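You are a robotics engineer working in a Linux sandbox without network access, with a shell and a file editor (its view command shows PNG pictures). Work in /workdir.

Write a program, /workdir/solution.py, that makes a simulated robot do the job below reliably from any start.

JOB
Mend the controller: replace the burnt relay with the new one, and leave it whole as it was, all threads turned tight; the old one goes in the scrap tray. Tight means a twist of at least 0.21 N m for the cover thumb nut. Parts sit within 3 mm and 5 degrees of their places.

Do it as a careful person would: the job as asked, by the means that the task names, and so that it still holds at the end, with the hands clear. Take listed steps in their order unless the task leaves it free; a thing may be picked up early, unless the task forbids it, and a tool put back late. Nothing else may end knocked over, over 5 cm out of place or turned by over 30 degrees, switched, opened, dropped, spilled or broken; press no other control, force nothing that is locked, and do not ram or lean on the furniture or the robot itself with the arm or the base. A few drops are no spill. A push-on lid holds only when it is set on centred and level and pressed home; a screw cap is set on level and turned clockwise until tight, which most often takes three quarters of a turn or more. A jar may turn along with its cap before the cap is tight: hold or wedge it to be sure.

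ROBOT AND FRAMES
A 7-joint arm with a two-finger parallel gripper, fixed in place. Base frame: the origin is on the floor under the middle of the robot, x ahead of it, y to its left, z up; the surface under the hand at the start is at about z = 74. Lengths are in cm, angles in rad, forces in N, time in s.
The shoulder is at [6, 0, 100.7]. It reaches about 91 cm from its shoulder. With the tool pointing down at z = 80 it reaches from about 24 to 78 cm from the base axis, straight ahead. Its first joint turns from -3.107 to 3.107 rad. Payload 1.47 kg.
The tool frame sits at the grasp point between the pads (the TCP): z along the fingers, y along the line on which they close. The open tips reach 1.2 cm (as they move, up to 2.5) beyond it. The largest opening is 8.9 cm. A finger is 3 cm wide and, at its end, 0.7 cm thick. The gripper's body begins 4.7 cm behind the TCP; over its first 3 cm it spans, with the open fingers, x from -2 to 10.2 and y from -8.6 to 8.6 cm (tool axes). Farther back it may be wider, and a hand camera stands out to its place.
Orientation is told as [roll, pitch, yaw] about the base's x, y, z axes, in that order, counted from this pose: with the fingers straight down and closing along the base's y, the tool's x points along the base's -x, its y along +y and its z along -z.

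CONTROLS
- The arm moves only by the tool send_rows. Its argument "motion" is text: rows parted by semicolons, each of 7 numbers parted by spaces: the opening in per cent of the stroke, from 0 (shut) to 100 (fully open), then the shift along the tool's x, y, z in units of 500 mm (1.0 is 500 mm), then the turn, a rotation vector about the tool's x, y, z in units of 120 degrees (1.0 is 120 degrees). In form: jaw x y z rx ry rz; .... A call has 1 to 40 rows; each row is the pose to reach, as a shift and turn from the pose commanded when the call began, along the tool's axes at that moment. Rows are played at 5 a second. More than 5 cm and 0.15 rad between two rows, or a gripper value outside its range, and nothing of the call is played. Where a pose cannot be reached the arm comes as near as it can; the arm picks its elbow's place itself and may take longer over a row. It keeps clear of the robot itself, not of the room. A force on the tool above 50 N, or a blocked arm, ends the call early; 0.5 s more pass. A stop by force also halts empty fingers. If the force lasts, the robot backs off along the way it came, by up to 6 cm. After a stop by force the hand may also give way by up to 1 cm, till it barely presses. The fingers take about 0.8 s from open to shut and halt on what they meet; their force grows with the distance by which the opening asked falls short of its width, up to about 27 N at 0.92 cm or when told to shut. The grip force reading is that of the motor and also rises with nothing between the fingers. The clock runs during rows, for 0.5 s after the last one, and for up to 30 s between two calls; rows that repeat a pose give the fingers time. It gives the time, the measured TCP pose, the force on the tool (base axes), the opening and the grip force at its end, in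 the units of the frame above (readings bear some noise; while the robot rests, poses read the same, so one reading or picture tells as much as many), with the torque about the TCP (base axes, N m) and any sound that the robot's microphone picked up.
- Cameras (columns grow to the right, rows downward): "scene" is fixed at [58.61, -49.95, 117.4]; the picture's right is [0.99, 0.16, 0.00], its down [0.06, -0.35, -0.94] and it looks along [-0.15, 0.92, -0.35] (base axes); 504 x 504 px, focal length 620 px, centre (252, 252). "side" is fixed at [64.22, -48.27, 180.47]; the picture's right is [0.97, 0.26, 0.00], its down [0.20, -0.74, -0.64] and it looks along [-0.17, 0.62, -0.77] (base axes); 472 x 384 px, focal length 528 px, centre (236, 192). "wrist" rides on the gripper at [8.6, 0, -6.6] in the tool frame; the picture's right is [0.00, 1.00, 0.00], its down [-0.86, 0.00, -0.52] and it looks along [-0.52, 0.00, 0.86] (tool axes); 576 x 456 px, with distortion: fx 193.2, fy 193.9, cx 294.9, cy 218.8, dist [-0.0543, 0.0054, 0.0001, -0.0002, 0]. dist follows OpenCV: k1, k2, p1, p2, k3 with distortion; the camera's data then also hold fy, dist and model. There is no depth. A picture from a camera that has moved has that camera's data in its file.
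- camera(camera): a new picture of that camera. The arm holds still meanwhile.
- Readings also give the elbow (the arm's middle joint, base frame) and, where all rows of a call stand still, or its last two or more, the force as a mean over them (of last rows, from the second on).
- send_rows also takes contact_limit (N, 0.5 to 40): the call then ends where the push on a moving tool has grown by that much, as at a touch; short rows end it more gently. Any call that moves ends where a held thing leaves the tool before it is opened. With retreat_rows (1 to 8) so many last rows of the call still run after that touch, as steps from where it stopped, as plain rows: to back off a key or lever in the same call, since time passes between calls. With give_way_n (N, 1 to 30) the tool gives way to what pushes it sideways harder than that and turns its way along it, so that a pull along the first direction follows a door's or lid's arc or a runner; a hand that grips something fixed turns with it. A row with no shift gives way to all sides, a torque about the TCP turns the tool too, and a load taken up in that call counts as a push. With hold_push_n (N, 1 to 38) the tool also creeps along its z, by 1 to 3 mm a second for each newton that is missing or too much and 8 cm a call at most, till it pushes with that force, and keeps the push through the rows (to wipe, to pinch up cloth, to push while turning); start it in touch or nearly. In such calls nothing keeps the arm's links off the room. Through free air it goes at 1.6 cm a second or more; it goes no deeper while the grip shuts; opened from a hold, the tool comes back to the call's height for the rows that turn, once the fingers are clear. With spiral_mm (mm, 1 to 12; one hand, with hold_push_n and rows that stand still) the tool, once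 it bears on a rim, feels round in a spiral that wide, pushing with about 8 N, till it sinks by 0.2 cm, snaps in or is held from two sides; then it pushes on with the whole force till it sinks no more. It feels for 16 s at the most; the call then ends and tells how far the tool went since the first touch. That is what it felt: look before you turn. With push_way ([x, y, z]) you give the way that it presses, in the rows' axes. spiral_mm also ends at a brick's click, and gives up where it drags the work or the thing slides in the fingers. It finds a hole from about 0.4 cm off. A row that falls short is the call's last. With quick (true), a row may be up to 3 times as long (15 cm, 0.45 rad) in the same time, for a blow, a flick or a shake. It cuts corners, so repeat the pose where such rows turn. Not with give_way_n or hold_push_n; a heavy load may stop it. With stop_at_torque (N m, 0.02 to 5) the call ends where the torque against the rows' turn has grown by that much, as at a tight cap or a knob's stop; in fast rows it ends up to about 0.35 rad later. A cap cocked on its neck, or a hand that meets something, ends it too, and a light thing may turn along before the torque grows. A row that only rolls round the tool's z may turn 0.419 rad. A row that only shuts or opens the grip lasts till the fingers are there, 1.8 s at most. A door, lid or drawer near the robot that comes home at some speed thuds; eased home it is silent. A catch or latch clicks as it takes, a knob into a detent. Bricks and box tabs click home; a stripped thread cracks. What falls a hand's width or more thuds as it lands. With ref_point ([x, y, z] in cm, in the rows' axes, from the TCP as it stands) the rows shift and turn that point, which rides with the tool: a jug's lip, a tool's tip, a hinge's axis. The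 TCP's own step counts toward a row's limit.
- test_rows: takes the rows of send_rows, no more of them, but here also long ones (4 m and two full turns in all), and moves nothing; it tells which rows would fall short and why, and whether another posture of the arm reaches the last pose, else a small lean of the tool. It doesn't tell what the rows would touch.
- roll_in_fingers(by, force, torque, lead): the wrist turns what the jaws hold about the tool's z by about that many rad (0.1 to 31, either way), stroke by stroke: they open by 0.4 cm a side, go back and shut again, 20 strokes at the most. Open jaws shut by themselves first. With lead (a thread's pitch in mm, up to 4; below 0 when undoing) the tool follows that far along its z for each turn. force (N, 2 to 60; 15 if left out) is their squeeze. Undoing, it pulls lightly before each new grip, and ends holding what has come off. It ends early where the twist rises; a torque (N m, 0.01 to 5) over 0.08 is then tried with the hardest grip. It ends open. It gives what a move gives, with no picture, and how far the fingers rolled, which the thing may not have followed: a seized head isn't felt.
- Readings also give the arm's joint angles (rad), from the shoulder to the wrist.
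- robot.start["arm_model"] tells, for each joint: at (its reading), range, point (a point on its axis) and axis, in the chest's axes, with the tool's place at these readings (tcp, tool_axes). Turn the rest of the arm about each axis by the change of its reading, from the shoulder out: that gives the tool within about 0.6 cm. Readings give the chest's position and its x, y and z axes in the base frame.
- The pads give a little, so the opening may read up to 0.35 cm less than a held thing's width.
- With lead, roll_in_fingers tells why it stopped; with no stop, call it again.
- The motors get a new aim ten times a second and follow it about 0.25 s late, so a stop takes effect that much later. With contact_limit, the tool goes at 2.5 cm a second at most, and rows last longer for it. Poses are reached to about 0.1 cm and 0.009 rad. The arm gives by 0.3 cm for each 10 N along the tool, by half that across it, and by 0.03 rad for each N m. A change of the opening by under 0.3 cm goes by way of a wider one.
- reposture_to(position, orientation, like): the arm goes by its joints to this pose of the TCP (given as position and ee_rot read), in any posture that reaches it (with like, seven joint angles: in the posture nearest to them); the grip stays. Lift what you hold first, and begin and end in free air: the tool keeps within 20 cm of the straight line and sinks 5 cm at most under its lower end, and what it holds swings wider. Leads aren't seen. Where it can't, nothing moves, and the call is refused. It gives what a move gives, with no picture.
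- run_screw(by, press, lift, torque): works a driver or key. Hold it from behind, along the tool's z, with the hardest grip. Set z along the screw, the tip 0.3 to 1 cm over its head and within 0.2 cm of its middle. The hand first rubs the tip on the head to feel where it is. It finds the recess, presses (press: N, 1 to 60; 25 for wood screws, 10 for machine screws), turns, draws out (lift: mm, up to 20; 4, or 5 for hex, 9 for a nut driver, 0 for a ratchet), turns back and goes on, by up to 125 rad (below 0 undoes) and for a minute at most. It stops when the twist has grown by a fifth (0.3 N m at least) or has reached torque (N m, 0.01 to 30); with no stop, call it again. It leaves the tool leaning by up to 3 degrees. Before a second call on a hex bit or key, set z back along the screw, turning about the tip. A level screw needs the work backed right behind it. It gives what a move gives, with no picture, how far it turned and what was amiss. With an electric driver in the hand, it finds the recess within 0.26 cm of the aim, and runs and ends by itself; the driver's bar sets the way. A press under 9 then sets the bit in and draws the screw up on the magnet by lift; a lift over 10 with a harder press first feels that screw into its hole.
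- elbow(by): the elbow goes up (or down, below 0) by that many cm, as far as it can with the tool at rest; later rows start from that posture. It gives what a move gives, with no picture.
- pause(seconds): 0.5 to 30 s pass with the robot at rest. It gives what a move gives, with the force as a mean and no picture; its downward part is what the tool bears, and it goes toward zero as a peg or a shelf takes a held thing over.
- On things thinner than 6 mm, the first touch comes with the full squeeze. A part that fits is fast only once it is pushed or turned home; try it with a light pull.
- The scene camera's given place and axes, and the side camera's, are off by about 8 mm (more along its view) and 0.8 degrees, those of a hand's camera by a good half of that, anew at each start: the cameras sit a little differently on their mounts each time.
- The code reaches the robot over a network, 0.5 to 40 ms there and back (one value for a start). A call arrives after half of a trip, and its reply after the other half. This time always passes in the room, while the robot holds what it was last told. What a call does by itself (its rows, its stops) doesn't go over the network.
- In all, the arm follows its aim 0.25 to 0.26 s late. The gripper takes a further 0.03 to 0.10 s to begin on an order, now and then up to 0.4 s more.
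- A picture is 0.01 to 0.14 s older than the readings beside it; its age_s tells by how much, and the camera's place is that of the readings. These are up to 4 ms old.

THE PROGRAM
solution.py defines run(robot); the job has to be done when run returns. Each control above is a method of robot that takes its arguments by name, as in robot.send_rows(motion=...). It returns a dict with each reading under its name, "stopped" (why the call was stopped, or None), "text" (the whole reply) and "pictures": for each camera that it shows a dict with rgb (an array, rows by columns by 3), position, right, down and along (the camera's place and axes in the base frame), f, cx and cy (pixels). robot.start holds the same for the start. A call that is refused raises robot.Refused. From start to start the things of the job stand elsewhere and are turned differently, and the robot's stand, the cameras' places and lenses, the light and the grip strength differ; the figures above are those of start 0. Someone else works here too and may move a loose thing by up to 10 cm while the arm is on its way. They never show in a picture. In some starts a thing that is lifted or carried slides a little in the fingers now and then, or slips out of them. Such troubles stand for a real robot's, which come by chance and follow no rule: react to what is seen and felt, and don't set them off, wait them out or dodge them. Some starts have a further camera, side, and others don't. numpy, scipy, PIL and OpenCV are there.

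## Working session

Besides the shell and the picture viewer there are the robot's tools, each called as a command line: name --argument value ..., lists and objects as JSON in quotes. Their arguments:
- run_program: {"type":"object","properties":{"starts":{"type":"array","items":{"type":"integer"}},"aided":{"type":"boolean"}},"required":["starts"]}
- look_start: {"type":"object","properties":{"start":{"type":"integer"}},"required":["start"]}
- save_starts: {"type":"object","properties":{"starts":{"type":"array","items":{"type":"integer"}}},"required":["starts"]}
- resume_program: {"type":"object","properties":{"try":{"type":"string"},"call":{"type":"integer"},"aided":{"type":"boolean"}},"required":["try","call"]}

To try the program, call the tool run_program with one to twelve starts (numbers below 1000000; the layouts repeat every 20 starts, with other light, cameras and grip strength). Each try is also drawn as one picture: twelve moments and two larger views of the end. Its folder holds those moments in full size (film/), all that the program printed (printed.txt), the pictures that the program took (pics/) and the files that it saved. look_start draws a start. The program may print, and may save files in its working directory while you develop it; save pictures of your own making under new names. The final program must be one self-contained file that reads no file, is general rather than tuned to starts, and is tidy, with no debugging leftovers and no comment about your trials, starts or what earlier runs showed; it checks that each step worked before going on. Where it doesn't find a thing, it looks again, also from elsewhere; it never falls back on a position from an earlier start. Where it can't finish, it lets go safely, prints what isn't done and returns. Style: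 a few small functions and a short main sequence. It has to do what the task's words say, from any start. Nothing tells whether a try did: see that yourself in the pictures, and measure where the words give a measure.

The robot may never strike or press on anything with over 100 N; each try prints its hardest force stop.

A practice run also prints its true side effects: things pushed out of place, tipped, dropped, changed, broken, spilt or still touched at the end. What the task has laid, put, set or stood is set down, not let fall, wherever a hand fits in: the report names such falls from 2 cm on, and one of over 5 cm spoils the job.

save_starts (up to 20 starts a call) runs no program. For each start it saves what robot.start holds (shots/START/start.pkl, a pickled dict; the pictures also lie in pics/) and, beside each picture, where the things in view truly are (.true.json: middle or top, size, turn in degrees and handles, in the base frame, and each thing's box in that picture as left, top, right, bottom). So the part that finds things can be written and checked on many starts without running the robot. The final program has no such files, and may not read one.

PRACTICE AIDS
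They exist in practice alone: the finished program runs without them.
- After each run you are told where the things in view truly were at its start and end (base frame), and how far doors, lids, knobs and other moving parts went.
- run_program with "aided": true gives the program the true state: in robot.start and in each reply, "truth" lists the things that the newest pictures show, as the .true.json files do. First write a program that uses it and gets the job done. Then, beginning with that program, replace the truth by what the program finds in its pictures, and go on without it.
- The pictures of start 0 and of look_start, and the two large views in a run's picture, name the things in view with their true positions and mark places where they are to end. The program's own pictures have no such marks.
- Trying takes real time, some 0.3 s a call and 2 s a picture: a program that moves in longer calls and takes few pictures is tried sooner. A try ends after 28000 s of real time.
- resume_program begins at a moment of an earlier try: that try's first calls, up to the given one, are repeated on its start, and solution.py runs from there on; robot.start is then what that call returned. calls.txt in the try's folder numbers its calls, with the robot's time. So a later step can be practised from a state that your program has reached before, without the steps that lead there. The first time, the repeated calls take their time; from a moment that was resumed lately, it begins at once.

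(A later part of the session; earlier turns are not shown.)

run_program --starts '[1,6,11,18]' --aided true

```text
start 1: the program ran to its end; ended at 182 s after 75 calls; force stops 0; side effects: none; picture: runs/008_start1/film.png
truly, at the start (base frame, cm): controller cover middle [40.7, 35.4, 82.7], turned -45.0 degrees; relay middle [60.5, 4.7, 76.5], turned -7.0 degrees; cover thumb nut middle [33.1, 43.0, 82.4], turned -45.0 degrees; cover thumb nut middle [48.4, 27.7, 82.4], turned -45.0 degrees; scrap tray top [62.6, 21.9, 74.4], turned -45.0 degrees; kiln controller middle [40.7, 35.4, 78.2], turned -45.0 degrees
truly, at the end (base frame, cm): controller cover middle [40.6, 35.3, 82.7], turned -45.0 degrees; relay middle [60.5, 4.7, 76.5], turned -7.0 degrees; cover thumb nut middle [33.0, 42.9, 82.4], turned 54.0 degrees; cover thumb nut middle [48.3, 27.7, 82.4], turned -45.0 degrees; scrap tray top [62.6, 21.9, 74.4], turned -45.0 degrees; kiln controller middle [40.6, 35.3, 78.2], turned -45.0 degrees; leaflet middle [62.7, 47.9, 87.3], turned -41.0 degrees; spares holder middle [51.3, 12.7, 75.1], turned -45.0 degrees; scrap tray middle [62.6, 21.9, 75.5], turned -45.0 degrees
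, 0.0, -0.03] w=2.8 g=27.7 q=[ 0.25  0.8  -2.37] ['mean force: [-0.48, 1.15, -0.23]']
[stroke] t=136.8 p=[-10.762  -0.283  84.79 ] r=[-0.03, -0.024, 1.763] F=[2.6, 1.6, 1.6] M=[0.01, -0.06, 0.01] w=2.8 g=28.1 q=[0.91 0.11 2.42] []
[back] t=141.4 p=[-10.79   -0.311  84.81 ] r=[0.01, -0.031, 0.489] F=[-1.1, 1.1, 0.6] M=[0.05, 0.05, -0.02] w=2.75 g=28.0 q=[ 0.26  0.79 -2.37] ['mean force: [-0.61, 0.98, -0.42]']
[stroke] t=144.5 p=[-10.762  -0.24   84.68 ] r=[-0.024, -0.019, 1.77] F=[-1.8, -0.3, 3.1] M=[-0.03, 0.02, 0.01] w=2.69 g=27.6 q=[0.92 0.1  2.41] []
[back] t=149.2 p=[-10.783  -0.262  84.83 ] r=[0.009, -0.03, 0.494] F=[-1.1, 3.4, -0.4] M=[0.02, -0.02, 0.04] w=2.8 g=27.8 q=[ 0.28  0.77 -2.38] ['mean force: [-0.19, 1.62, -0.14]']
[stroke] t=152.3 p=[-10.769  -0.276  84.67 ] r=[-0.03, -0.016, 1.766] F=[-2.5, 2.9, 1.4] M=[0.05, 0.0, 0.06] w=2.8 g=27.6 q=[0.93 0.09 2.42] []
[back] t=156.9 p=[-10.79   -0.269  84.54 ] r=[0.012, -0.032, 0.492] F=[-1.3, 1.3, 0.0] M=[-0.07, -0.04, 0.01] w=2.75 g=27.6 q=[ 0.25  0.8  -2.36] ['mean force: [0.06, 0.72, 0.05]']
[stroke] t=160.1 p=[-10.805  -0.226  84.45 ] r=[-0.026, -0.019, 1.772] F=[-1.1, 4.0, -0.6] M=[-0.01, 0.06, 0.01] w=2.71 g=28.2 q=[0.92 0.1  2.41] []
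[back] t=165.1 p=[-10.812  -0.346  84.55 ] r=[0.012, -0.035, 0.494] F=[-1.3, 2.4, -0.3] M=[0.01, 0.03, 0.04] w=2.82 g=27.3 q=[ 0.23  0.82 -2.35] ['mean force: [-0.43, 1.0, -0.01]']
[stroke] t=167.4 p=[-10.798  -0.276  84.49 ] r=[-0.002, 0.035, -2.346] F=[-1.8, -1.8, 1.7] M=[0.05, 0.18, -0.05] w=2.82 g=28.4 q=[0.64 0.39 0.33] ['stopped in row 9: the torque grew by the amount asked; the commanded pose is now the measured one']
   T cover thumb nut [-10.748  -0.141  82.4  ] 81.0 0 [81.7, 83.1]
   T cover thumb nut [10.819 -0.071 82.4  ] -45.0 0 [81.7, 83.1]
   T kiln controller [ 0.    -0.141 78.2  ] -45.0 0 [74.0, 82.4]
[roll_in_fingers] t=180.8 p=[-10.762  -0.283  84.56 ] r=[0.01, 0.038, -1.927] F=[-0.4, -0.1, -0.3] M=[0.03, 0.03, 0.02] w=4.24 g=0.1 q=[ 0.58  0.45 -0.08] ['mean force: [0.04, -0.12, 0.02]', 'fingers rolled: 0.471', 'strokes: 2', 'stopped: the twist at the wrist rose to the torque asked for']
[] t=181.8 p=[-10.6    -0.375  90.36 ] r=[0.009, 0.035, -1.929] F=[-0.2, -0.2, -1.0] M=[0.01, 0.01, -0.01] w=0.0 g=21.1 q=[ 0.56  0.47 -0.13] []
   T cover thumb nut [-10.748  -0.141  82.4  ] 54.0 0 [81.7, 83.1]
   T cover thumb nut [10.819 -0.071 82.4  ] -45.0 0 [81.7, 83.1]
   T kiln controller [ 0.    -0.141 78.2  ] -45.0 0 [74.0, 82.4]
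wall 378.1495943069458

start 6: the program ran to its end; ended at 176 s after 75 calls; force stops 0; side effects: none; picture: runs/008_start6/film.png
truly, at the start (base frame, cm): controller cover middle [44.3, 46.0, 82.7], turned -45.0 degrees; relay middle [64.2, 21.2, 76.5], turned -70.0 degrees; cover thumb nut middle [36.6, 53.6, 82.4], turned -45.0 degrees; cover thumb nut middle [51.9, 38.3, 82.4], turned -45.0 degrees; scrap tray top [66.2, 32.5, 74.4], turned -45.0 degrees; spares holder middle [54.9, 23.3, 75.1], turned -45.0 degrees; kiln controller middle [44.3, 46.0, 78.2], turned -45.0 degrees; scrap tray middle [66.2, 32.5, 75.5], turned -45.0 degrees
truly, at the end (base frame, cm): controller cover middle [44.3, 46.0, 82.7], turned -45.0 degrees; relay middle [64.2, 21.2, 76.5], turned -70.0 degrees; cover thumb nut middle [36.6, 53.6, 82.4], turned 100.0 degrees; cover thumb nut middle [51.9, 38.3, 82.4], turned -45.0 degrees; scrap tray top [66.2, 32.5, 74.4], turned -45.0 degrees; kiln controller middle [44.3, 46.0, 78.2], turned -45.0 degrees; leaflet middle [56.3, 68.5, 87.3], turned -57.0 degrees; spares holder middle [54.9, 23.3, 75.1], turned -45.0 degrees; scrap tray middle [66.2, 32.5, 75.5], turned -45.0 degrees
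] w=2.81 g=27.9 q=[ 0.48  0.77 -2.22] ['mean force: [-0.13, -0.84, 0.24]']
[stroke] t=132.8 p=[-10.861  -0.     84.72 ] r=[-0.006, -0.01, 1.742] F=[-0.9, -2.1, 1.5] M=[-0.02, -0.02, 0.02] w=2.81 g=28.0 q=[ 1.16 -0.13  2.4 ] []
[back] t=137.4 p=[-10.776  -0.014  84.63 ] r=[0.009, -0.009, 0.464] F=[-0.2, -2.6, 1.4] M=[-0.12, -0.05, -0.01] w=2.78 g=27.3 q=[ 0.48  0.78 -2.22] ['mean force: [0.12, -1.4, 0.66]']
[stroke] t=140.5 p=[-10.819  -0.014  84.54 ] r=[-0.004, -0.009, 1.739] F=[0.0, -2.8, 0.2] M=[-0.03, -0.09, 0.03] w=2.73 g=27.6 q=[ 1.16 -0.13  2.4 ] []
[back] t=145.3 p=[-10.748   0.113  84.62 ] r=[0.009, -0.004, 0.466] F=[1.1, -4.9, 1.3] M=[-0.08, -0.05, 0.01] w=2.76 g=28.2 q=[ 0.48  0.78 -2.23] ['mean force: [0.39, -2.15, 0.71]']
[stroke] t=148.4 p=[-10.918   0.042  84.52 ] r=[-0.003, -0.012, 1.744] F=[-2.7, -1.2, -0.3] M=[0.0, 0.02, -0.01] w=2.76 g=27.9 q=[ 1.15 -0.13  2.39] []
[back] t=153.0 p=[-10.769   0.035  84.48 ] r=[0.01, -0.007, 0.461] F=[0.1, -4.2, 1.1] M=[-0.11, -0.03, -0.03] w=2.76 g=27.3 q=[ 0.48  0.78 -2.22] ['mean force: [0.53, -1.39, 0.26]']
[stroke] t=156.2 p=[-10.847   0.014  84.4  ] r=[-0.005, -0.012, 1.738] F=[-1.3, -4.3, 0.9] M=[-0.03, -0.1, 0.01] w=2.76 g=28.3 q=[ 1.16 -0.13  2.4 ] []
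[back] t=161.2 p=[-10.741   0.092  84.47 ] r=[0.012, -0.004, 0.464] F=[0.7, -2.7, 1.0] M=[-0.06, 0.01, -0.02] w=2.76 g=28.4 q=[ 0.48  0.78 -2.22] ['mean force: [0.28, -1.63, 0.6]']
[stroke] t=163.3 p=[-10.798  -0.049  84.42 ] r=[-0.003, 0.007, -2.11] F=[0.1, 0.4, -0.3] M=[0.02, -0.03, -0.23] w=2.72 g=27.3 q=[0.81 0.31 0.15] ['stopped in row 9: the torque grew by the amount asked; the commanded pose is now the measured one']
   T cover thumb nut [-10.819  -0.071  82.4  ] 103.0 0 [81.7, 83.1]
   T cover thumb nut [10.819 -0.071 82.4  ] -45.0 0 [81.7, 83.1]
   T kiln controller [ 0.   0.  78.2] -45.0 0 [74.0, 82.4]
[roll_in_fingers] t=174.6 p=[-10.805  -0.028  84.42 ] r=[-0.003, 0.007, -2.159] F=[-0.1, 1.2, 0.2] M=[-0.04, 0.03, 0.03] w=4.13 g=0.0 q=[0.82 0.3  0.19] ['mean force: [-0.02, 0.05, 0.1]', 'fingers rolled: 0.017', 'strokes: 2', 'stopped: the twist at the wrist rose to the torque asked for']
[] t=175.7 p=[-10.776  -0.028  90.55 ] r=[-0.003, 0.007, -2.159] F=[-0.4, 1.1, 0.3] M=[-0.02, 0.01, -0.02] w=0.01 g=15.1 q=[0.81 0.32 0.18] []
   T cover thumb nut [-10.819  -0.071  82.4  ] 100.0 0 [81.7, 83.1]
   T cover thumb nut [10.819 -0.071 82.4  ] -45.0 0 [81.7, 83.1]
   T kiln controller [ 0.   0.  78.2] -45.0 0 [74.0, 82.4]
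wall 373.68327617645264

start 11: the program ran to its end; ended at 176 s after 75 calls; force stops 0; side effects: none; picture: runs/008_start11/film.png
truly, at the start (base frame, cm): controller cover middle [43.8, 1.2, 82.7], turned -90.0 degrees; relay middle [30.1, -30.6, 76.5], turned 180.0 degrees; cover thumb nut middle [43.8, 12.0, 82.4], turned -90.0 degrees; cover thumb nut middle [43.8, -9.6, 82.4], turned -90.0 degrees; scrap tray top [46.7, -21.9, 74.4], turned -110.0 degrees; leaflet middle [68.6, 8.9, 87.3], turned -98.0 degrees; kiln controller middle [43.8, 1.2, 78.2], turned -90.0 degrees
truly, at the end (base frame, cm): controller cover middle [43.7, 1.2, 82.7], turned -90.0 degrees; relay middle [30.1, -30.6, 76.5], turned 180.0 degrees; cover thumb nut middle [43.7, 12.0, 82.4], turned 55.0 degrees; cover thumb nut middle [43.8, -9.6, 82.4], turned -90.0 degrees; scrap tray top [46.7, -21.9, 74.4], turned -110.0 degrees; kiln controller middle [43.7, 1.2, 78.2], turned -90.0 degrees; leaflet middle [68.6, 8.9, 87.3], turned -98.0 degrees; scrap tray middle [46.7, -21.9, 75.5], turned -110.0 degrees; spares holder middle [35.3, -22.3, 75.1], turned -90.0 degrees
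 2.56] []
[back] t=131.7 p=[-10.87  -0.19  84.72] r=[0.003, 0.001, -0.396] F=[1.4, 2.5, 0.2] M=[-0.02, 0.01, 0.03] w=2.8 g=27.9 q=[ 0.23  0.08 -2.44] ['mean force: [0.58, 0.99, -0.14]']
[stroke] t=134.8 p=[-10.76  -0.16  84.65] r=[-0.002, 0.003, 0.882] F=[1.2, -1.3, 2.1] M=[-0.01, 0.05, -0.01] w=2.8 g=27.9 q=[0.07 0.24 2.56] []
[back] t=139.3 p=[-10.87  -0.17  84.57] r=[0.0, 0.0, -0.396] F=[0.7, 1.5, -0.5] M=[0.01, -0.04, 0.0] w=2.76 g=28.1 q=[ 0.22  0.09 -2.44] ['mean force: [0.4, 0.36, -0.09]']
[stroke] t=142.4 p=[-10.77  -0.12  84.5 ] r=[0.0, 0.003, 0.88] F=[2.0, -1.7, 0.6] M=[-0.01, -0.01, 0.02] w=2.76 g=28.0 q=[0.07 0.24 2.56] []
[back] t=146.8 p=[-10.87  -0.21  84.51] r=[0.0, -0.002, -0.396] F=[0.7, 1.9, -0.4] M=[0.04, -0.04, 0.03] w=2.76 g=27.4 q=[ 0.22  0.09 -2.44] ['mean force: [0.23, 0.99, -0.31]']
[stroke] t=149.9 p=[-10.71  -0.18  84.45] r=[-0.003, 0.004, 0.881] F=[2.7, -1.4, -0.9] M=[0.04, 0.02, 0.03] w=2.76 g=27.8 q=[0.08 0.23 2.56] []
[back] t=154.3 p=[-10.87  -0.18  84.49] r=[-0.002, 0.002, -0.398] F=[0.5, 0.7, 0.3] M=[0.03, -0.01, 0.03] w=2.78 g=27.5 q=[ 0.23  0.08 -2.44] ['mean force: [0.5, 0.7, -0.28]']
[stroke] t=157.4 p=[-10.74  -0.17  84.4 ] r=[-0.003, 0.0, 0.882] F=[-0.4, -0.4, 2.1] M=[0.0, 0.04, 0.01] w=2.78 g=28.0 q=[0.08 0.23 2.56] []
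[back] t=162.0 p=[-10.86  -0.19  84.36] r=[0.002, 0.0, -0.398] F=[0.2, 1.3, -0.4] M=[0.02, -0.03, 0.01] w=2.71 g=28.2 q=[ 0.22  0.09 -2.44] ['mean force: [0.07, 0.71, 0.08]']
[stroke] t=164.1 p=[-10.83  -0.01  84.31] r=[0.0, 0.007, -2.911] F=[-0.9, 0.4, 1.3] M=[0.14, 0.0, -0.32] w=2.71 g=27.7 q=[0.16 0.15 0.07] ['stopped in row 8: the torque grew by the amount asked; the commanded pose is now the measured one']
   T cover thumb nut [-10.8  -0.1  82.4] 56.0 0 [81.7, 83.1]
   T cover thumb nut [10.8 -0.  82.4] -90.0 0 [81.7, 83.1]
   T kiln controller [-0.  -0.1 78.2] -90.0 0 [74.0, 82.4]
[roll_in_fingers] t=175.3 p=[-10.86   0.06  84.33] r=[0.0, 0.009, -2.957] F=[-0.4, 0.8, 1.1] M=[0.01, -0.01, -0.04] w=4.1 g=0.1 q=[0.15 0.16 0.12] ['mean force: [-0.11, 0.14, -0.18]', 'fingers rolled: 0.017', 'strokes: 2', 'stopped: the twist at the wrist rose to the torque asked for']
[] t=176.3 p=[-10.91  -0.08  90.3 ] r=[0.0, 0.01, -2.957] F=[-0.2, 0.4, -0.6] M=[0.0, -0.01, -0.02] w=0.0 g=15.0 q=[0.16 0.15 0.1 ] []
   T cover thumb nut [-10.8  -0.1  82.4] 55.0 0 [81.7, 83.1]
   T cover thumb nut [10.8 -0.  82.4] -90.0 0 [81.7, 83.1]
   T kiln controller [-0.  -0.1 78.2] -90.0 0 [74.0, 82.4]
wall 367.35721039772034

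start 18: the program ran to its end; ended at 162 s after 75 calls; force stops 0; side effects: none; picture: runs/008_start18/film.png
truly, at the start (base frame, cm): controller cover middle [47.8, 35.4, 82.7], turned -45.0 degrees; relay middle [53.8, 17.4, 75.7], turned -172.0 degrees; cover thumb nut middle [40.2, 43.0, 82.4], turned -45.0 degrees; cover thumb nut middle [55.4, 27.7, 82.4], turned -45.0 degrees; scrap tray top [66.1, 24.4, 74.4], turned 42.0 degrees; kiln controller middle [47.8, 35.4, 78.2], turned -45.0 degrees; leaflet middle [65.5, 56.4, 87.3], turned -39.0 degrees; scrap tray middle [66.1, 24.4, 75.5], turned 42.0 degrees
truly, at the end (base frame, cm): controller cover middle [47.8, 35.4, 82.7], turned -45.0 degrees; relay middle [53.8, 17.4, 75.7], turned -172.0 degrees; cover thumb nut middle [40.2, 43.0, 82.4], turned 93.0 degrees; cover thumb nut middle [55.4, 27.7, 82.4], turned -45.0 degrees; scrap tray top [66.1, 24.4, 74.4], turned 42.0 degrees; kiln controller middle [47.8, 35.4, 78.2], turned -45.0 degrees; leaflet middle [65.5, 56.4, 87.3], turned -39.0 degrees; scrap tray middle [66.1, 24.4, 75.5], turned 42.0 degrees; spares holder middle [56.1, 8.9, 75.1], turned -51.0 degrees
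M=[-0.02, -0.02, 0.0] w=2.78 g=28.1 q=[ 0.24  0.74 -2.28] ['mean force: [0.08, -0.25, -0.04]']
[stroke] t=120.5 p=[-10.868   0.049  84.61 ] r=[-0.005, -0.003, 1.613] F=[-3.2, 2.0, 0.3] M=[-0.04, 0.29, 0.03] w=2.78 g=27.8 q=[ 0.97 -0.07  2.4 ] []
[back] t=125.0 p=[-10.734   0.071  84.63 ] r=[0.004, -0.007, 0.333] F=[-0.3, 2.1, -0.1] M=[0.04, -0.05, 0.04] w=2.75 g=28.3 q=[ 0.22  0.76 -2.27] ['mean force: [-0.11, 0.78, 0.09]']
[stroke] t=128.1 p=[-10.84    0.035  84.55 ] r=[-0.005, -0.004, 1.613] F=[-2.0, -0.3, 0.4] M=[-0.11, 0.24, -0.03] w=2.75 g=27.8 q=[ 0.96 -0.06  2.41] []
[back] t=132.8 p=[-10.734   0.071  84.58 ] r=[0.004, -0.012, 0.338] F=[-0.4, 0.5, -0.5] M=[0.03, 0.01, 0.04] w=2.75 g=28.1 q=[ 0.24  0.74 -2.28] ['mean force: [-0.11, 0.22, 0.01]']
[stroke] t=136.0 p=[-10.854   0.049  84.51 ] r=[-0.003, -0.007, 1.616] F=[-1.3, 0.6, 0.6] M=[0.04, 0.22, 0.03] w=2.75 g=27.5 q=[ 0.97 -0.08  2.4 ] []
[back] t=140.4 p=[-10.699   0.078  84.54 ] r=[0.005, -0.014, 0.332] F=[0.0, 1.9, 1.3] M=[0.02, 0.0, 0.0] w=2.75 g=27.4 q=[ 0.25  0.74 -2.28] ['mean force: [0.14, 0.52, 0.43]']
[stroke] t=143.5 p=[-10.897   0.092  84.45 ] r=[-0.005, -0.002, 1.614] F=[-1.9, 1.8, -0.2] M=[-0.05, 0.25, 0.0] w=2.75 g=28.0 q=[ 0.98 -0.08  2.4 ] []
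[back] t=147.9 p=[-10.741   0.092  84.4  ] r=[0.0, -0.014, 0.34] F=[0.0, 0.3, 1.6] M=[-0.04, -0.03, -0.01] w=2.75 g=27.9 q=[ 0.25  0.74 -2.28] ['mean force: [0.11, -0.33, 0.28]']
[stroke] t=150.0 p=[-10.776  -0.113  84.36 ] r=[0.005, 0.003, -2.201] F=[0.4, -0.5, -0.5] M=[0.07, -0.01, -0.24] w=2.73 g=28.2 q=[0.63 0.3  0.07] ['stopped in row 8: the torque grew by the amount asked; the commanded pose is now the measured one']
   T cover thumb nut [-10.748   0.     82.4  ] 97.0 0 [81.7, 83.1]
   T cover thumb nut [10.819 -0.071 82.4  ] -45.0 0 [81.7, 83.1]
   T kiln controller [ 0.   0.  78.2] -45.0 0 [74.0, 82.4]
[roll_in_fingers] t=161.3 p=[-10.783  -0.078  84.35 ] r=[0.004, 0.003, -2.283] F=[1.0, 0.8, 0.2] M=[0.02, 0.02, 0.01] w=4.16 g=0.0 q=[0.64 0.29 0.15] ['mean force: [0.19, 0.17, 0.1]', 'fingers rolled: 0.017', 'strokes: 2', 'stopped: the twist at the wrist rose to the torque asked for']
[] t=162.2 p=[-10.79   -0.014  90.41 ] r=[0.003, 0.003, -2.281] F=[-0.2, -0.2, -0.1] M=[0.0, 0.03, -0.02] w=0.0 g=14.8 q=[0.63 0.31 0.12] []
   T cover thumb nut [-10.748   0.     82.4  ] 93.0 0 [81.7, 83.1]
   T cover thumb nut [10.819 -0.071 82.4  ] -45.0 0 [81.7, 83.1]
   T kiln controller [ 0.   0.  78.2] -45.0 0 [74.0, 82.4]
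wall 331.22388792037964
```

```bash
cd /workdir/runs/; cat 008_start1/printed.txt | cut -c1-330; tail -qn1 008*/printed.txt
```

```text
[] t=0.8 p=[-23.731 -17.239 103.8  ] r=[0.0, 0.0, 0.0] F=[0.0, 0.9, -0.5] M=[-0.01, -0.01, -0.01] w=8.9 g=0.2 q=[ 1.42  0.   -1.71] []
[roll] t=1.8 p=[-23.695 -17.133 103.92 ] r=[-0.002, 0.0, -0.791] F=[-0.8, 0.1, -0.3] M=[-0.01, 0.04, 0.01] w=8.9 g=0.1 q=[ 1.32  0.1  -0.95] []
[] t=4.6 p=[  2.56  -4.78 100.13] r=[0.004, -0.002, -0.782] F=[0.0, -0.1, -1.0] M=[-0.03, -0.02, -0.01] w=8.9 g=0.0 q=[ 1.02 -0.27 -1.6 ] []
[roll] t=6.8 p=[  2.814  -4.921 100.08 ] r=[-0.002, 0.003, -2.356] F=[-0.3, -0.4, 0.5] M=[-0.01, -0.02, 0.02] w=8.9 g=0.1 q=[ 0.91 -0.17 -0.04] []
[] t=7.8 p=[ 0.014 -7.029 95.09 ] r=[0.0, -0.002, -2.354] F=[0.0, -0.1, 0.3] M=[0.01, -0.01, 0.02] w=8.9 g=0.0 q=[ 1.05 -0.24  0.04] []
[roll] t=9.1 p=[ 0.064 -7.036 95.09 ] r=[-0.001, -0.002, 2.353] F=[0.5, -0.4, 0.1] M=[0.0, 0.0, 0.01] w=8.9 g=0.0 q=[ 0.91 -0.11  1.6 ] []
[] t=10.3 p=[-3.104  0.078 91.7  ] r=[0.0, 0.0, 2.358] F=[-0.8, 0.3, -0.4] M=[0.02, 0.0, -0.01] w=8.9 g=0.0 q=[ 0.92 -0.07  1.63] []
[] t=11.4 p=[-10.798   0.007  88.03 ] r=[0.002, 0.005, 2.356] F=[-0.1, -0.1, 0.1] M=[0.0, 0.0, 0.02] w=4.0 g=0.0 q=[ 1.02 -0.    1.8 ] []
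[roll] t=12.5 p=[-10.677  -0.113  88.12 ] r=[0.002, 0.006, 1.658] F=[1.0, -0.6, 0.7] M=[0.0, 0.04, -0.01] w=4.0 g=0.0 q=[ 1.07 -0.07  2.48] []
[] t=13.2 p=[-10.762   0.099  84.51 ] r=[-0.005, 0.002, 1.658] F=[0.1, 0.7, 1.0] M=[0.01, 0.02, 0.0] w=4.0 g=0.1 q=[ 1.13 -0.13  2.46] []
[settle] t=14.0 p=[-10.812   0.007  84.24 ] r=[-0.002, -0.005, 1.658] F=[0.1, -0.4, -0.7] M=[-0.01, -0.03, 0.02] w=4.0 g=0.1 q=[ 1.13 -0.13  2.45] []
[settle] t=14.7 p=[-10.819  -0.113  84.29 ] r=[0.007, -0.002, 1.658] F=[0.7, 0.7, -0.6] M=[0.01, -0.02, 0.02] w=4.0 g=0.1 q=[ 1.13 -0.13  2.45] []
[settle] t=15.4 p=[-10.826  -0.035  84.29 ] r=[-0.003, 0.004, 1.658] F=[0.0, 1.1, -0.9] M=[0.01, 0.01, 0.0] w=4.0 g=0.1 q=[ 1.13 -0.13  2.46] []
[settle] t=16.1 p=[-10.819  -0.014  84.51 ] r=[-0.005, 0.004, 1.658] F=[-0.3, 0.0, -0.2] M=[0.03, -0.01, 0.0] w=4.0 g=0.1 q=[ 1.13 -0.13  2.46] []
[] t=17.5 p=[-10.762   0.014  84.5  ] r=[-0.002, -0.005, 1.658] F=[2.2, 0.0, -0.4] M=[0.01, 0.09, -0.05] w=2.78 g=28.5 q=[ 1.13 -0.13  2.46] ['mean force: [0.82, -0.15, 0.03]']
[crack] t=18.2 p=[-10.776   0.028  84.5  ] r=[0.0, -0.003, 1.676] F=[1.6, -2.2, 0.3] M=[-0.01, 0.02, -0.35] w=2.78 g=27.7 q=[ 1.13 -0.12  2.44] []
[crack] t=18.9 p=[-10.819   0.042  84.5  ] r=[0.0, -0.002, 1.709] F=[-0.3, -2.2, 1.1] M=[-0.02, 0.03, -0.32] w=2.78 g=28.1 q=[ 1.12 -0.12  2.41] []
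[crack] t=19.6 p=[-10.826   0.035  84.49 ] r=[-0.002, -0.003, 1.738] F=[1.8, 0.6, 2.7] M=[-0.02, -0.03, -0.32] w=2.78 g=27.7 q=[ 1.12 -0.12  2.38] []
[stroke] t=22.8 p=[-10.727   0.092  84.5  ] r=[0.0, 0.002, 0.473] F=[1.4, -1.8, 0.1] M=[-0.03, -0.03, -0.01] w=2.74 g=28.3 q=[ 0.47  0.56 -2.44] []
[back] t=27.9 p=[-10.854   0.064  84.49 ] r=[0.005, 0.0, 1.745] F=[-2.5, -0.4, 0.2] M=[0.0, 0.01, -0.03] w=2.8 g=28.3 q=[ 1.07 -0.07  2.38] ['mean force: [-1.05, -0.03, 0.28]']
[stroke] t=31.0 p=[-10.713   0.12   84.56 ] r=[0.0, 0.0, 0.468] F=[2.4, 1.6, -5.5] M=[0.03, -0.07, -0.03] w=2.8 g=27.5 q=[ 0.44  0.6  -2.42] []
[back] t=35.9 p=[-10.783   0.021  84.61 ] r=[0.0, 0.0, 1.745] F=[-1.7, 0.0, 0.9] M=[0.04, 0.01, 0.0] w=2.74 g=27.9 q=[ 1.05 -0.04  2.4 ] ['mean force: [-0.06, -0.13, -0.05]']
[stroke] t=39.0 p=[-10.755   0.021  84.69 ] r=[-0.002, -0.004, 0.471] F=[1.2, -2.7, -2.7] M=[-0.02, -0.04, -0.01] w=2.74 g=27.8 q=[ 0.42  0.63 -2.41] []
[back] t=43.4 p=[-10.812   0.049  84.68 ] r=[0.006, -0.002, 1.751] F=[-3.0, -1.9, 0.5] M=[-0.04, 0.13, 0.0] w=2.79 g=28.3 q=[ 1.07 -0.07  2.38] ['mean force: [-1.19, -0.69, 0.48]']
[stroke] t=46.5 p=[-10.713   0.064  84.73 ] r=[-0.002, -0.002, 0.471] F=[2.1, -0.5, -2.3] M=[0.0, -0.06, -0.04] w=2.79 g=27.8 q=[ 0.44  0.6  -2.42] []
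[back] t=51.0 p=[-10.833   0.042  84.77 ] r=[0.0, 0.002, 1.744] F=[0.0, 0.2, 0.3] M=[-0.01, 0.09, 0.03] w=2.77 g=27.7 q=[ 1.04 -0.04  2.4 ] ['mean force: [-0.07, -0.31, -0.03]']
[stroke] t=54.2 p=[-10.727   0.021  84.85 ] r=[-0.002, 0.002, 0.47] F=[-2.3, -4.1, 2.1] M=[0.01, 0.04, -0.03] w=2.73 g=27.7 q=[ 0.44  0.6  -2.42] []
[back] t=59.2 p=[-10.798   0.035  84.92 ] r=[0.002, 0.0, 1.747] F=[-2.5, -1.4, 0.4] M=[-0.03, 0.05, 0.0] w=2.78 g=27.9 q=[ 1.04 -0.04  2.39] ['mean force: [-1.26, -0.44, 0.43]']
[stroke] t=62.3 p=[-10.748   0.057  84.97 ] r=[-0.002, 0.0, 0.461] F=[-2.5, -2.5, 2.6] M=[0.03, 0.04, -0.02] w=2.78 g=27.9 q=[ 0.41  0.63 -2.4 ] []
[back] t=66.7 p=[-10.798   0.021  85.06 ] r=[-0.001, -0.003, 1.747] F=[0.1, -1.1, 1.8] M=[-0.02, 0.0, 0.02] w=2.77 g=28.2 q=[ 1.08 -0.07  2.38] ['mean force: [-0.66, -0.81, 0.56]']
[stroke] t=69.8 p=[-10.713   0.049  85.13 ] r=[0.003, 0.0, 0.47] F=[-0.5, 0.7, 1.9] M=[-0.06, 0.03, -0.02] w=2.7 g=27.2 q=[ 0.44  0.61 -2.43] []
[pull] t=70.9 p=[-10.713   0.049  85.13 ] r=[0.005, 0.0, 0.468] F=[1.0, -1.0, -0.6] M=[0.01, -0.04, 0.02] w=2.7 g=28.1 q=[ 0.43  0.61 -2.43] ["stopped in row 3: the force on the tool changed by as much as was asked; the commanded pose now lies on the row's line, as far along as the tool got"]
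[] t=71.7 p=[-10.713   0.049  85.13 ] r=[0.005, 0.0, 0.468] F=[-0.4, -0.9, 0.5] M=[0.0, -0.01, 0.06] w=2.7 g=27.9 q=[ 0.43  0.61 -2.43] ['mean force: [0.06, -0.35, -0.17]']
[back] t=76.2 p=[-10.776   0.028  85.04 ] r=[0.004, -0.001, 1.752] F=[-0.9, 0.0, -0.5] M=[0.0, 0.05, -0.03] w=2.79 g=27.9 q=[ 1.03 -0.02  2.39] ['mean force: [-0.04, -0.17, 0.06]']
[stroke] t=79.4 p=[-10.769   0.064  85.12 ] r=[-0.002, -0.004, 0.466] F=[0.6, -0.4, -0.1] M=[-0.01, -0.01, 0.0] w=2.79 g=27.9 q=[ 0.42  0.63 -2.41] []
[pull] t=80.9 p=[-10.741   0.021  86.15 ] r=[-0.002, -0.003, 0.463] F=[-0.9, 0.8, 0.1] M=[-0.02, 0.01, 0.01] w=2.79 g=28.2 q=[ 0.41  0.64 -2.42] []
[] t=81.6 p=[-10.79    0.085  87.94 ] r=[0.0, -0.002, 0.464] F=[0.1, 0.3, 0.0] M=[0.04, -0.03, 0.0] w=2.79 g=28.3 q=[ 0.4   0.65 -2.44] []
   T cover thumb nut [-10.819   0.071  85.8  ] 61.0 0 [85.1, 86.5]
   T cover thumb nut [10.889 -0.    82.4  ] -45.0 0 [81.7, 83.1]
   T kiln controller [ 0.   0.  78.2] -45.0 0 [74.0, 82.4]
[] t=83.1 p=[-10.875   0.099  85.45 ] r=[0.0, 0.0, 0.464] F=[-0.5, -0.8, -0.6] M=[0.0, -0.04, 0.0] w=2.72 g=27.5 q=[ 0.41  0.64 -2.41] []
[settle] t=84.6 p=[-10.776   0.071  85.55 ] r=[0.0, 0.0, 0.464] F=[-0.8, 0.0, -0.6] M=[0.04, 0.02, 0.01] w=2.72 g=28.0 q=[ 0.41  0.64 -2.42] []
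[settle] t=85.3 p=[-10.897   0.106  85.41 ] r=[0.0, 0.0, 0.464] F=[-1.3, -0.4, 0.2] M=[0.0, 0.0, 0.02] w=2.72 g=28.0 q=[ 0.41  0.64 -2.41] []
[settle] t=86.1 p=[-10.699   0.148  85.66 ] r=[0.0, 0.0, 0.466] F=[-0.4, 0.3, -0.6] M=[-0.01, 0.01, 0.02] w=2.72 g=27.7 q=[ 0.41  0.64 -2.42] []
[settle] t=86.8 p=[-10.868   0.191  85.49 ] r=[0.0, 0.0, 0.464] F=[-0.5, 0.0, 0.6] M=[-0.02, 0.01, -0.03] w=2.72 g=28.4 q=[ 0.41  0.64 -2.41] []
[touch] t=88.0 p=[-10.854  -0.078  85.14 ] r=[-0.007, 0.009, 0.466] F=[-2.1, -1.5, -1.3] M=[-0.06, 0.04, 0.0] w=2.71 g=27.9 q=[ 0.41  0.64 -2.41] ["stopped in row 3: the force on the tool changed by as much as was asked; the commanded pose now lies on the row's line, as far along as the tool got"]
   T cover thumb nut [-10.819   0.071  83.   ] 72.0 0 [82.3, 83.7]
   T cover thumb nut [10.819 -0.071 82.4  ] -45.0 0 [81.7, 83.1]
[spiral] t=105.1 p=[-10.826  -0.389  85.11 ] r=[0.012, -0.033, 0.487] F=[2.6, 6.2, 2.2] M=[0.16, -0.1, 0.03] w=2.71 g=27.8 q=[ 0.39  0.65 -2.42] ['mean force: [-0.64, 0.37, 4.65]', 'the tool went since the first touch: [-0.18, -0.22, -0.05]']
   T cover thumb nut [-10.748  -0.141  83.   ] 73.0 0 [82.3, 83.7]
   T cover thumb nut [10.819 -0.071 82.4  ] -45.0 0 [81.7, 83.1]
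[stroke] t=109.0 p=[-10.706  -0.311  84.93 ] r=[-0.03, -0.021, 1.773] F=[2.1, 4.4, 5.2] M=[0.1, -0.1, 0.0] w=2.7 g=28.0 q=[0.98 0.03 2.4 ] []
   T cover thumb nut [-10.748  -0.141  82.9  ] 147.0 0 [82.2, 83.6]
   T cover thumb nut [10.819 -0.071 82.4  ] -45.0 0 [81.7, 83.1]
[pull] t=110.2 p=[-10.699  -0.304  84.93 ] r=[-0.026, -0.019, 1.773] F=[0.2, 0.8, 0.5] M=[0.05, 0.04, 0.01] w=2.7 g=27.4 q=[0.98 0.03 2.39] ["stopped in row 3: the force on the tool changed by as much as was asked; the commanded pose now lies on the row's line, as far along as the tool got"]
[] t=110.9 p=[-10.699  -0.304  84.93 ] r=[-0.024, -0.019, 1.771] F=[0.4, 1.4, 0.3] M=[-0.01, 0.07, 0.04] w=2.7 g=27.8 q=[0.98 0.03 2.39] []
[back] t=115.5 p=[-10.783  -0.262  85.02 ] r=[0.014, -0.03, 0.492] F=[-0.7, 1.5, -1.0] M=[0.03, 0.0, 0.02] w=2.81 g=27.5 q=[ 0.32  0.73 -2.4 ] ['mean force: [-0.45, 1.41, -0.07]']
[stroke] t=118.6 p=[-10.776  -0.24   84.86 ] r=[-0.03, -0.019, 1.766] F=[-0.8, 3.6, 0.5] M=[0.04, 0.07, 0.04] w=2.81 g=28.4 q=[0.95 0.07 2.41] []
   T cover thumb nut [-10.748  -0.141  82.8  ] -140.0 0 [82.1, 83.5]
   T cover thumb nut [10.819 -0.071 82.4  ] -45.0 0 [81.7, 83.1]
[pull] t=119.9 p=[-10.769  -0.233  84.87 ] r=[-0.028, -0.019, 1.768] F=[-0.4, 0.5, -0.3] M=[0.03, -0.04, -0.07] w=2.81 g=28.2 q=[0.95 0.07 2.41] ["stopped in row 3: the force on the tool changed by as much as was asked; the commanded pose now lies on the row's line, as far along as the tool got"]
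[] t=120.6 p=[-10.769  -0.247  84.87 ] r=[-0.028, -0.021, 1.77] F=[2.0, 3.7, -1.1] M=[0.05, -0.01, 0.01] w=2.81 g=27.6 q=[0.95 0.07 2.41] []
[back] t=125.4 p=[-10.812  -0.247  85.   ] r=[0.014, -0.031, 0.492] F=[-1.2, 1.4, -0.6] M=[0.0, -0.01, -0.02] w=2.73 g=27.8 q=[ 0.28  0.77 -2.38] ['mean force: [-0.13, 1.02, 0.02]']
[stroke] t=128.5 p=[-10.805  -0.24   84.85 ] r=[-0.031, -0.019, 1.766] F=[0.8, 5.1, 0.2] M=[0.01, 0.05, -0.01] w=2.73 g=27.7 q=[0.92 0.1  2.42] []
[back] t=133.7 p=[-10.769  -0.247  84.94 ] r=[0.012, -0.031, 0.49] F=[0.0, 2.4, -0.1] M=[0.02, 0.0, -0.03] w=2.8 g=27.7 q=[ 0.25  0.8  -2.37] ['mean force: [-0.48, 1.15, -0.23]']
[stroke] t=136.8 p=[-10.762  -0.283  84.79 ] r=[-0.03, -0.024, 1.763] F=[2.6, 1.6, 1.6] M=[0.01, -0.06, 0.01] w=2.8 g=28.1 q=[0.91 0.11 2.42] []
[back] t=141.4 p=[-10.79   -0.311  84.81 ] r=[0.01, -0.031, 0.489] F=[-1.1, 1.1, 0.6] M=[0.05, 0.05, -0.02] w=2.75 g=28.0 q=[ 0.26  0.79 -2.37] ['mean force: [-0.61, 0.98, -0.42]']
[stroke] t=144.5 p=[-10.762  -0.24   84.68 ] r=[-0.024, -0.019, 1.77] F=[-1.8, -0.3, 3.1] M=[-0.03, 0.02, 0.01] w=2.69 g=27.6 q=[0.92 0.1  2.41] []
[back] t=149.2 p=[-10.783  -0.262  84.83 ] r=[0.009, -0.03, 0.494] F=[-1.1, 3.4, -0.4] M=[0.02, -0.02, 0.04] w=2.8 g=27.8 q=[ 0.28  0.77 -2.38] ['mean force: [-0.19, 1.62, -0.14]']
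[stroke] t=152.3 p=[-10.769  -0.276  84.67 ] r=[-0.03, -0.016, 1.766] F=[-2.5, 2.9, 1.4] M=[0.05, 0.0, 0.06] w=2.8 g=27.6 q=[0.93 0.09 2.42] []
[back] t=156.9 p=[-10.79   -0.269  84.54 ] r=[0.012, -0.032, 0.492] F=[-1.3, 1.3, 0.0] M=[-0.07, -0.04, 0.01] w=2.75 g=27.6 q=[ 0.25  0.8  -2.36] ['mean force: [0.06, 0.72, 0.05]']
[stroke] t=160.1 p=[-10.805  -0.226  84.45 ] r=[-0.026, -0.019, 1.772] F=[-1.1, 4.0, -0.6] M=[-0.01, 0.06, 0.01] w=2.71 g=28.2 q=[0.92 0.1  2.41] []
[back] t=165.1 p=[-10.812  -0.346  84.55 ] r=[0.012, -0.035, 0.494] F=[-1.3, 2.4, -0.3] M=[0.01, 0.03, 0.04] w=2.82 g=27.3 q=[ 0.23  0.82 -2.35] ['mean force: [-0.43, 1.0, -0.01]']
[stroke] t=167.4 p=[-10.798  -0.276  84.49 ] r=[-0.002, 0.035, -2.346] F=[-1.8, -1.8, 1.7] M=[0.05, 0.18, -0.05] w=2.82 g=28.4 q=[0.64 0.39 0.33] ['stopped in row 9: the torque grew by the amount asked; the commanded pose is now the measured one']
   T cover thumb nut [-10.748  -0.141  82.4  ] 81.0 0 [81.7, 83.1]
   T cover thumb nut [10.819 -0.071 82.4  ] -45.0 0 [81.7, 83.1]
   T kiln controller [ 0.    -0.141 78.2  ] -45.0 0 [74.0, 82.4]
[roll_in_fingers] t=180.8 p=[-10.762  -0.283  84.56 ] r=[0.01, 0.038, -1.927] F=[-0.4, -0.1, -0.3] M=[0.03, 0.03, 0.02] w=4.24 g=0.1 q=[ 0.58  0.45 -0.08] ['mean force: [0.04, -0.12, 0.02]', 'fingers rolled: 0.471', 'strokes: 2', 'stopped: the twist at the wrist rose to the torque asked for']
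[] t=181.8 p=[-10.6    -0.375  90.36 ] r=[0.009, 0.035, -1.929] F=[-0.2, -0.2, -1.0] M=[0.01, 0.01, -0.01] w=0.0 g=21.1 q=[ 0.56  0.47 -0.13] []
   T cover thumb nut [-10.748  -0.141  82.4  ] 54.0 0 [81.7, 83.1]
   T cover thumb nut [10.819 -0.071 82.4  ] -45.0 0 [81.7, 83.1]
   T kiln controller [ 0.    -0.141 78.2  ] -45.0 0 [74.0, 82.4]
wall 378.1495943069458
wall 378.1495943069458
wall 367.35721039772034
wall 331.22388792037964
wall 373.68327617645264
```

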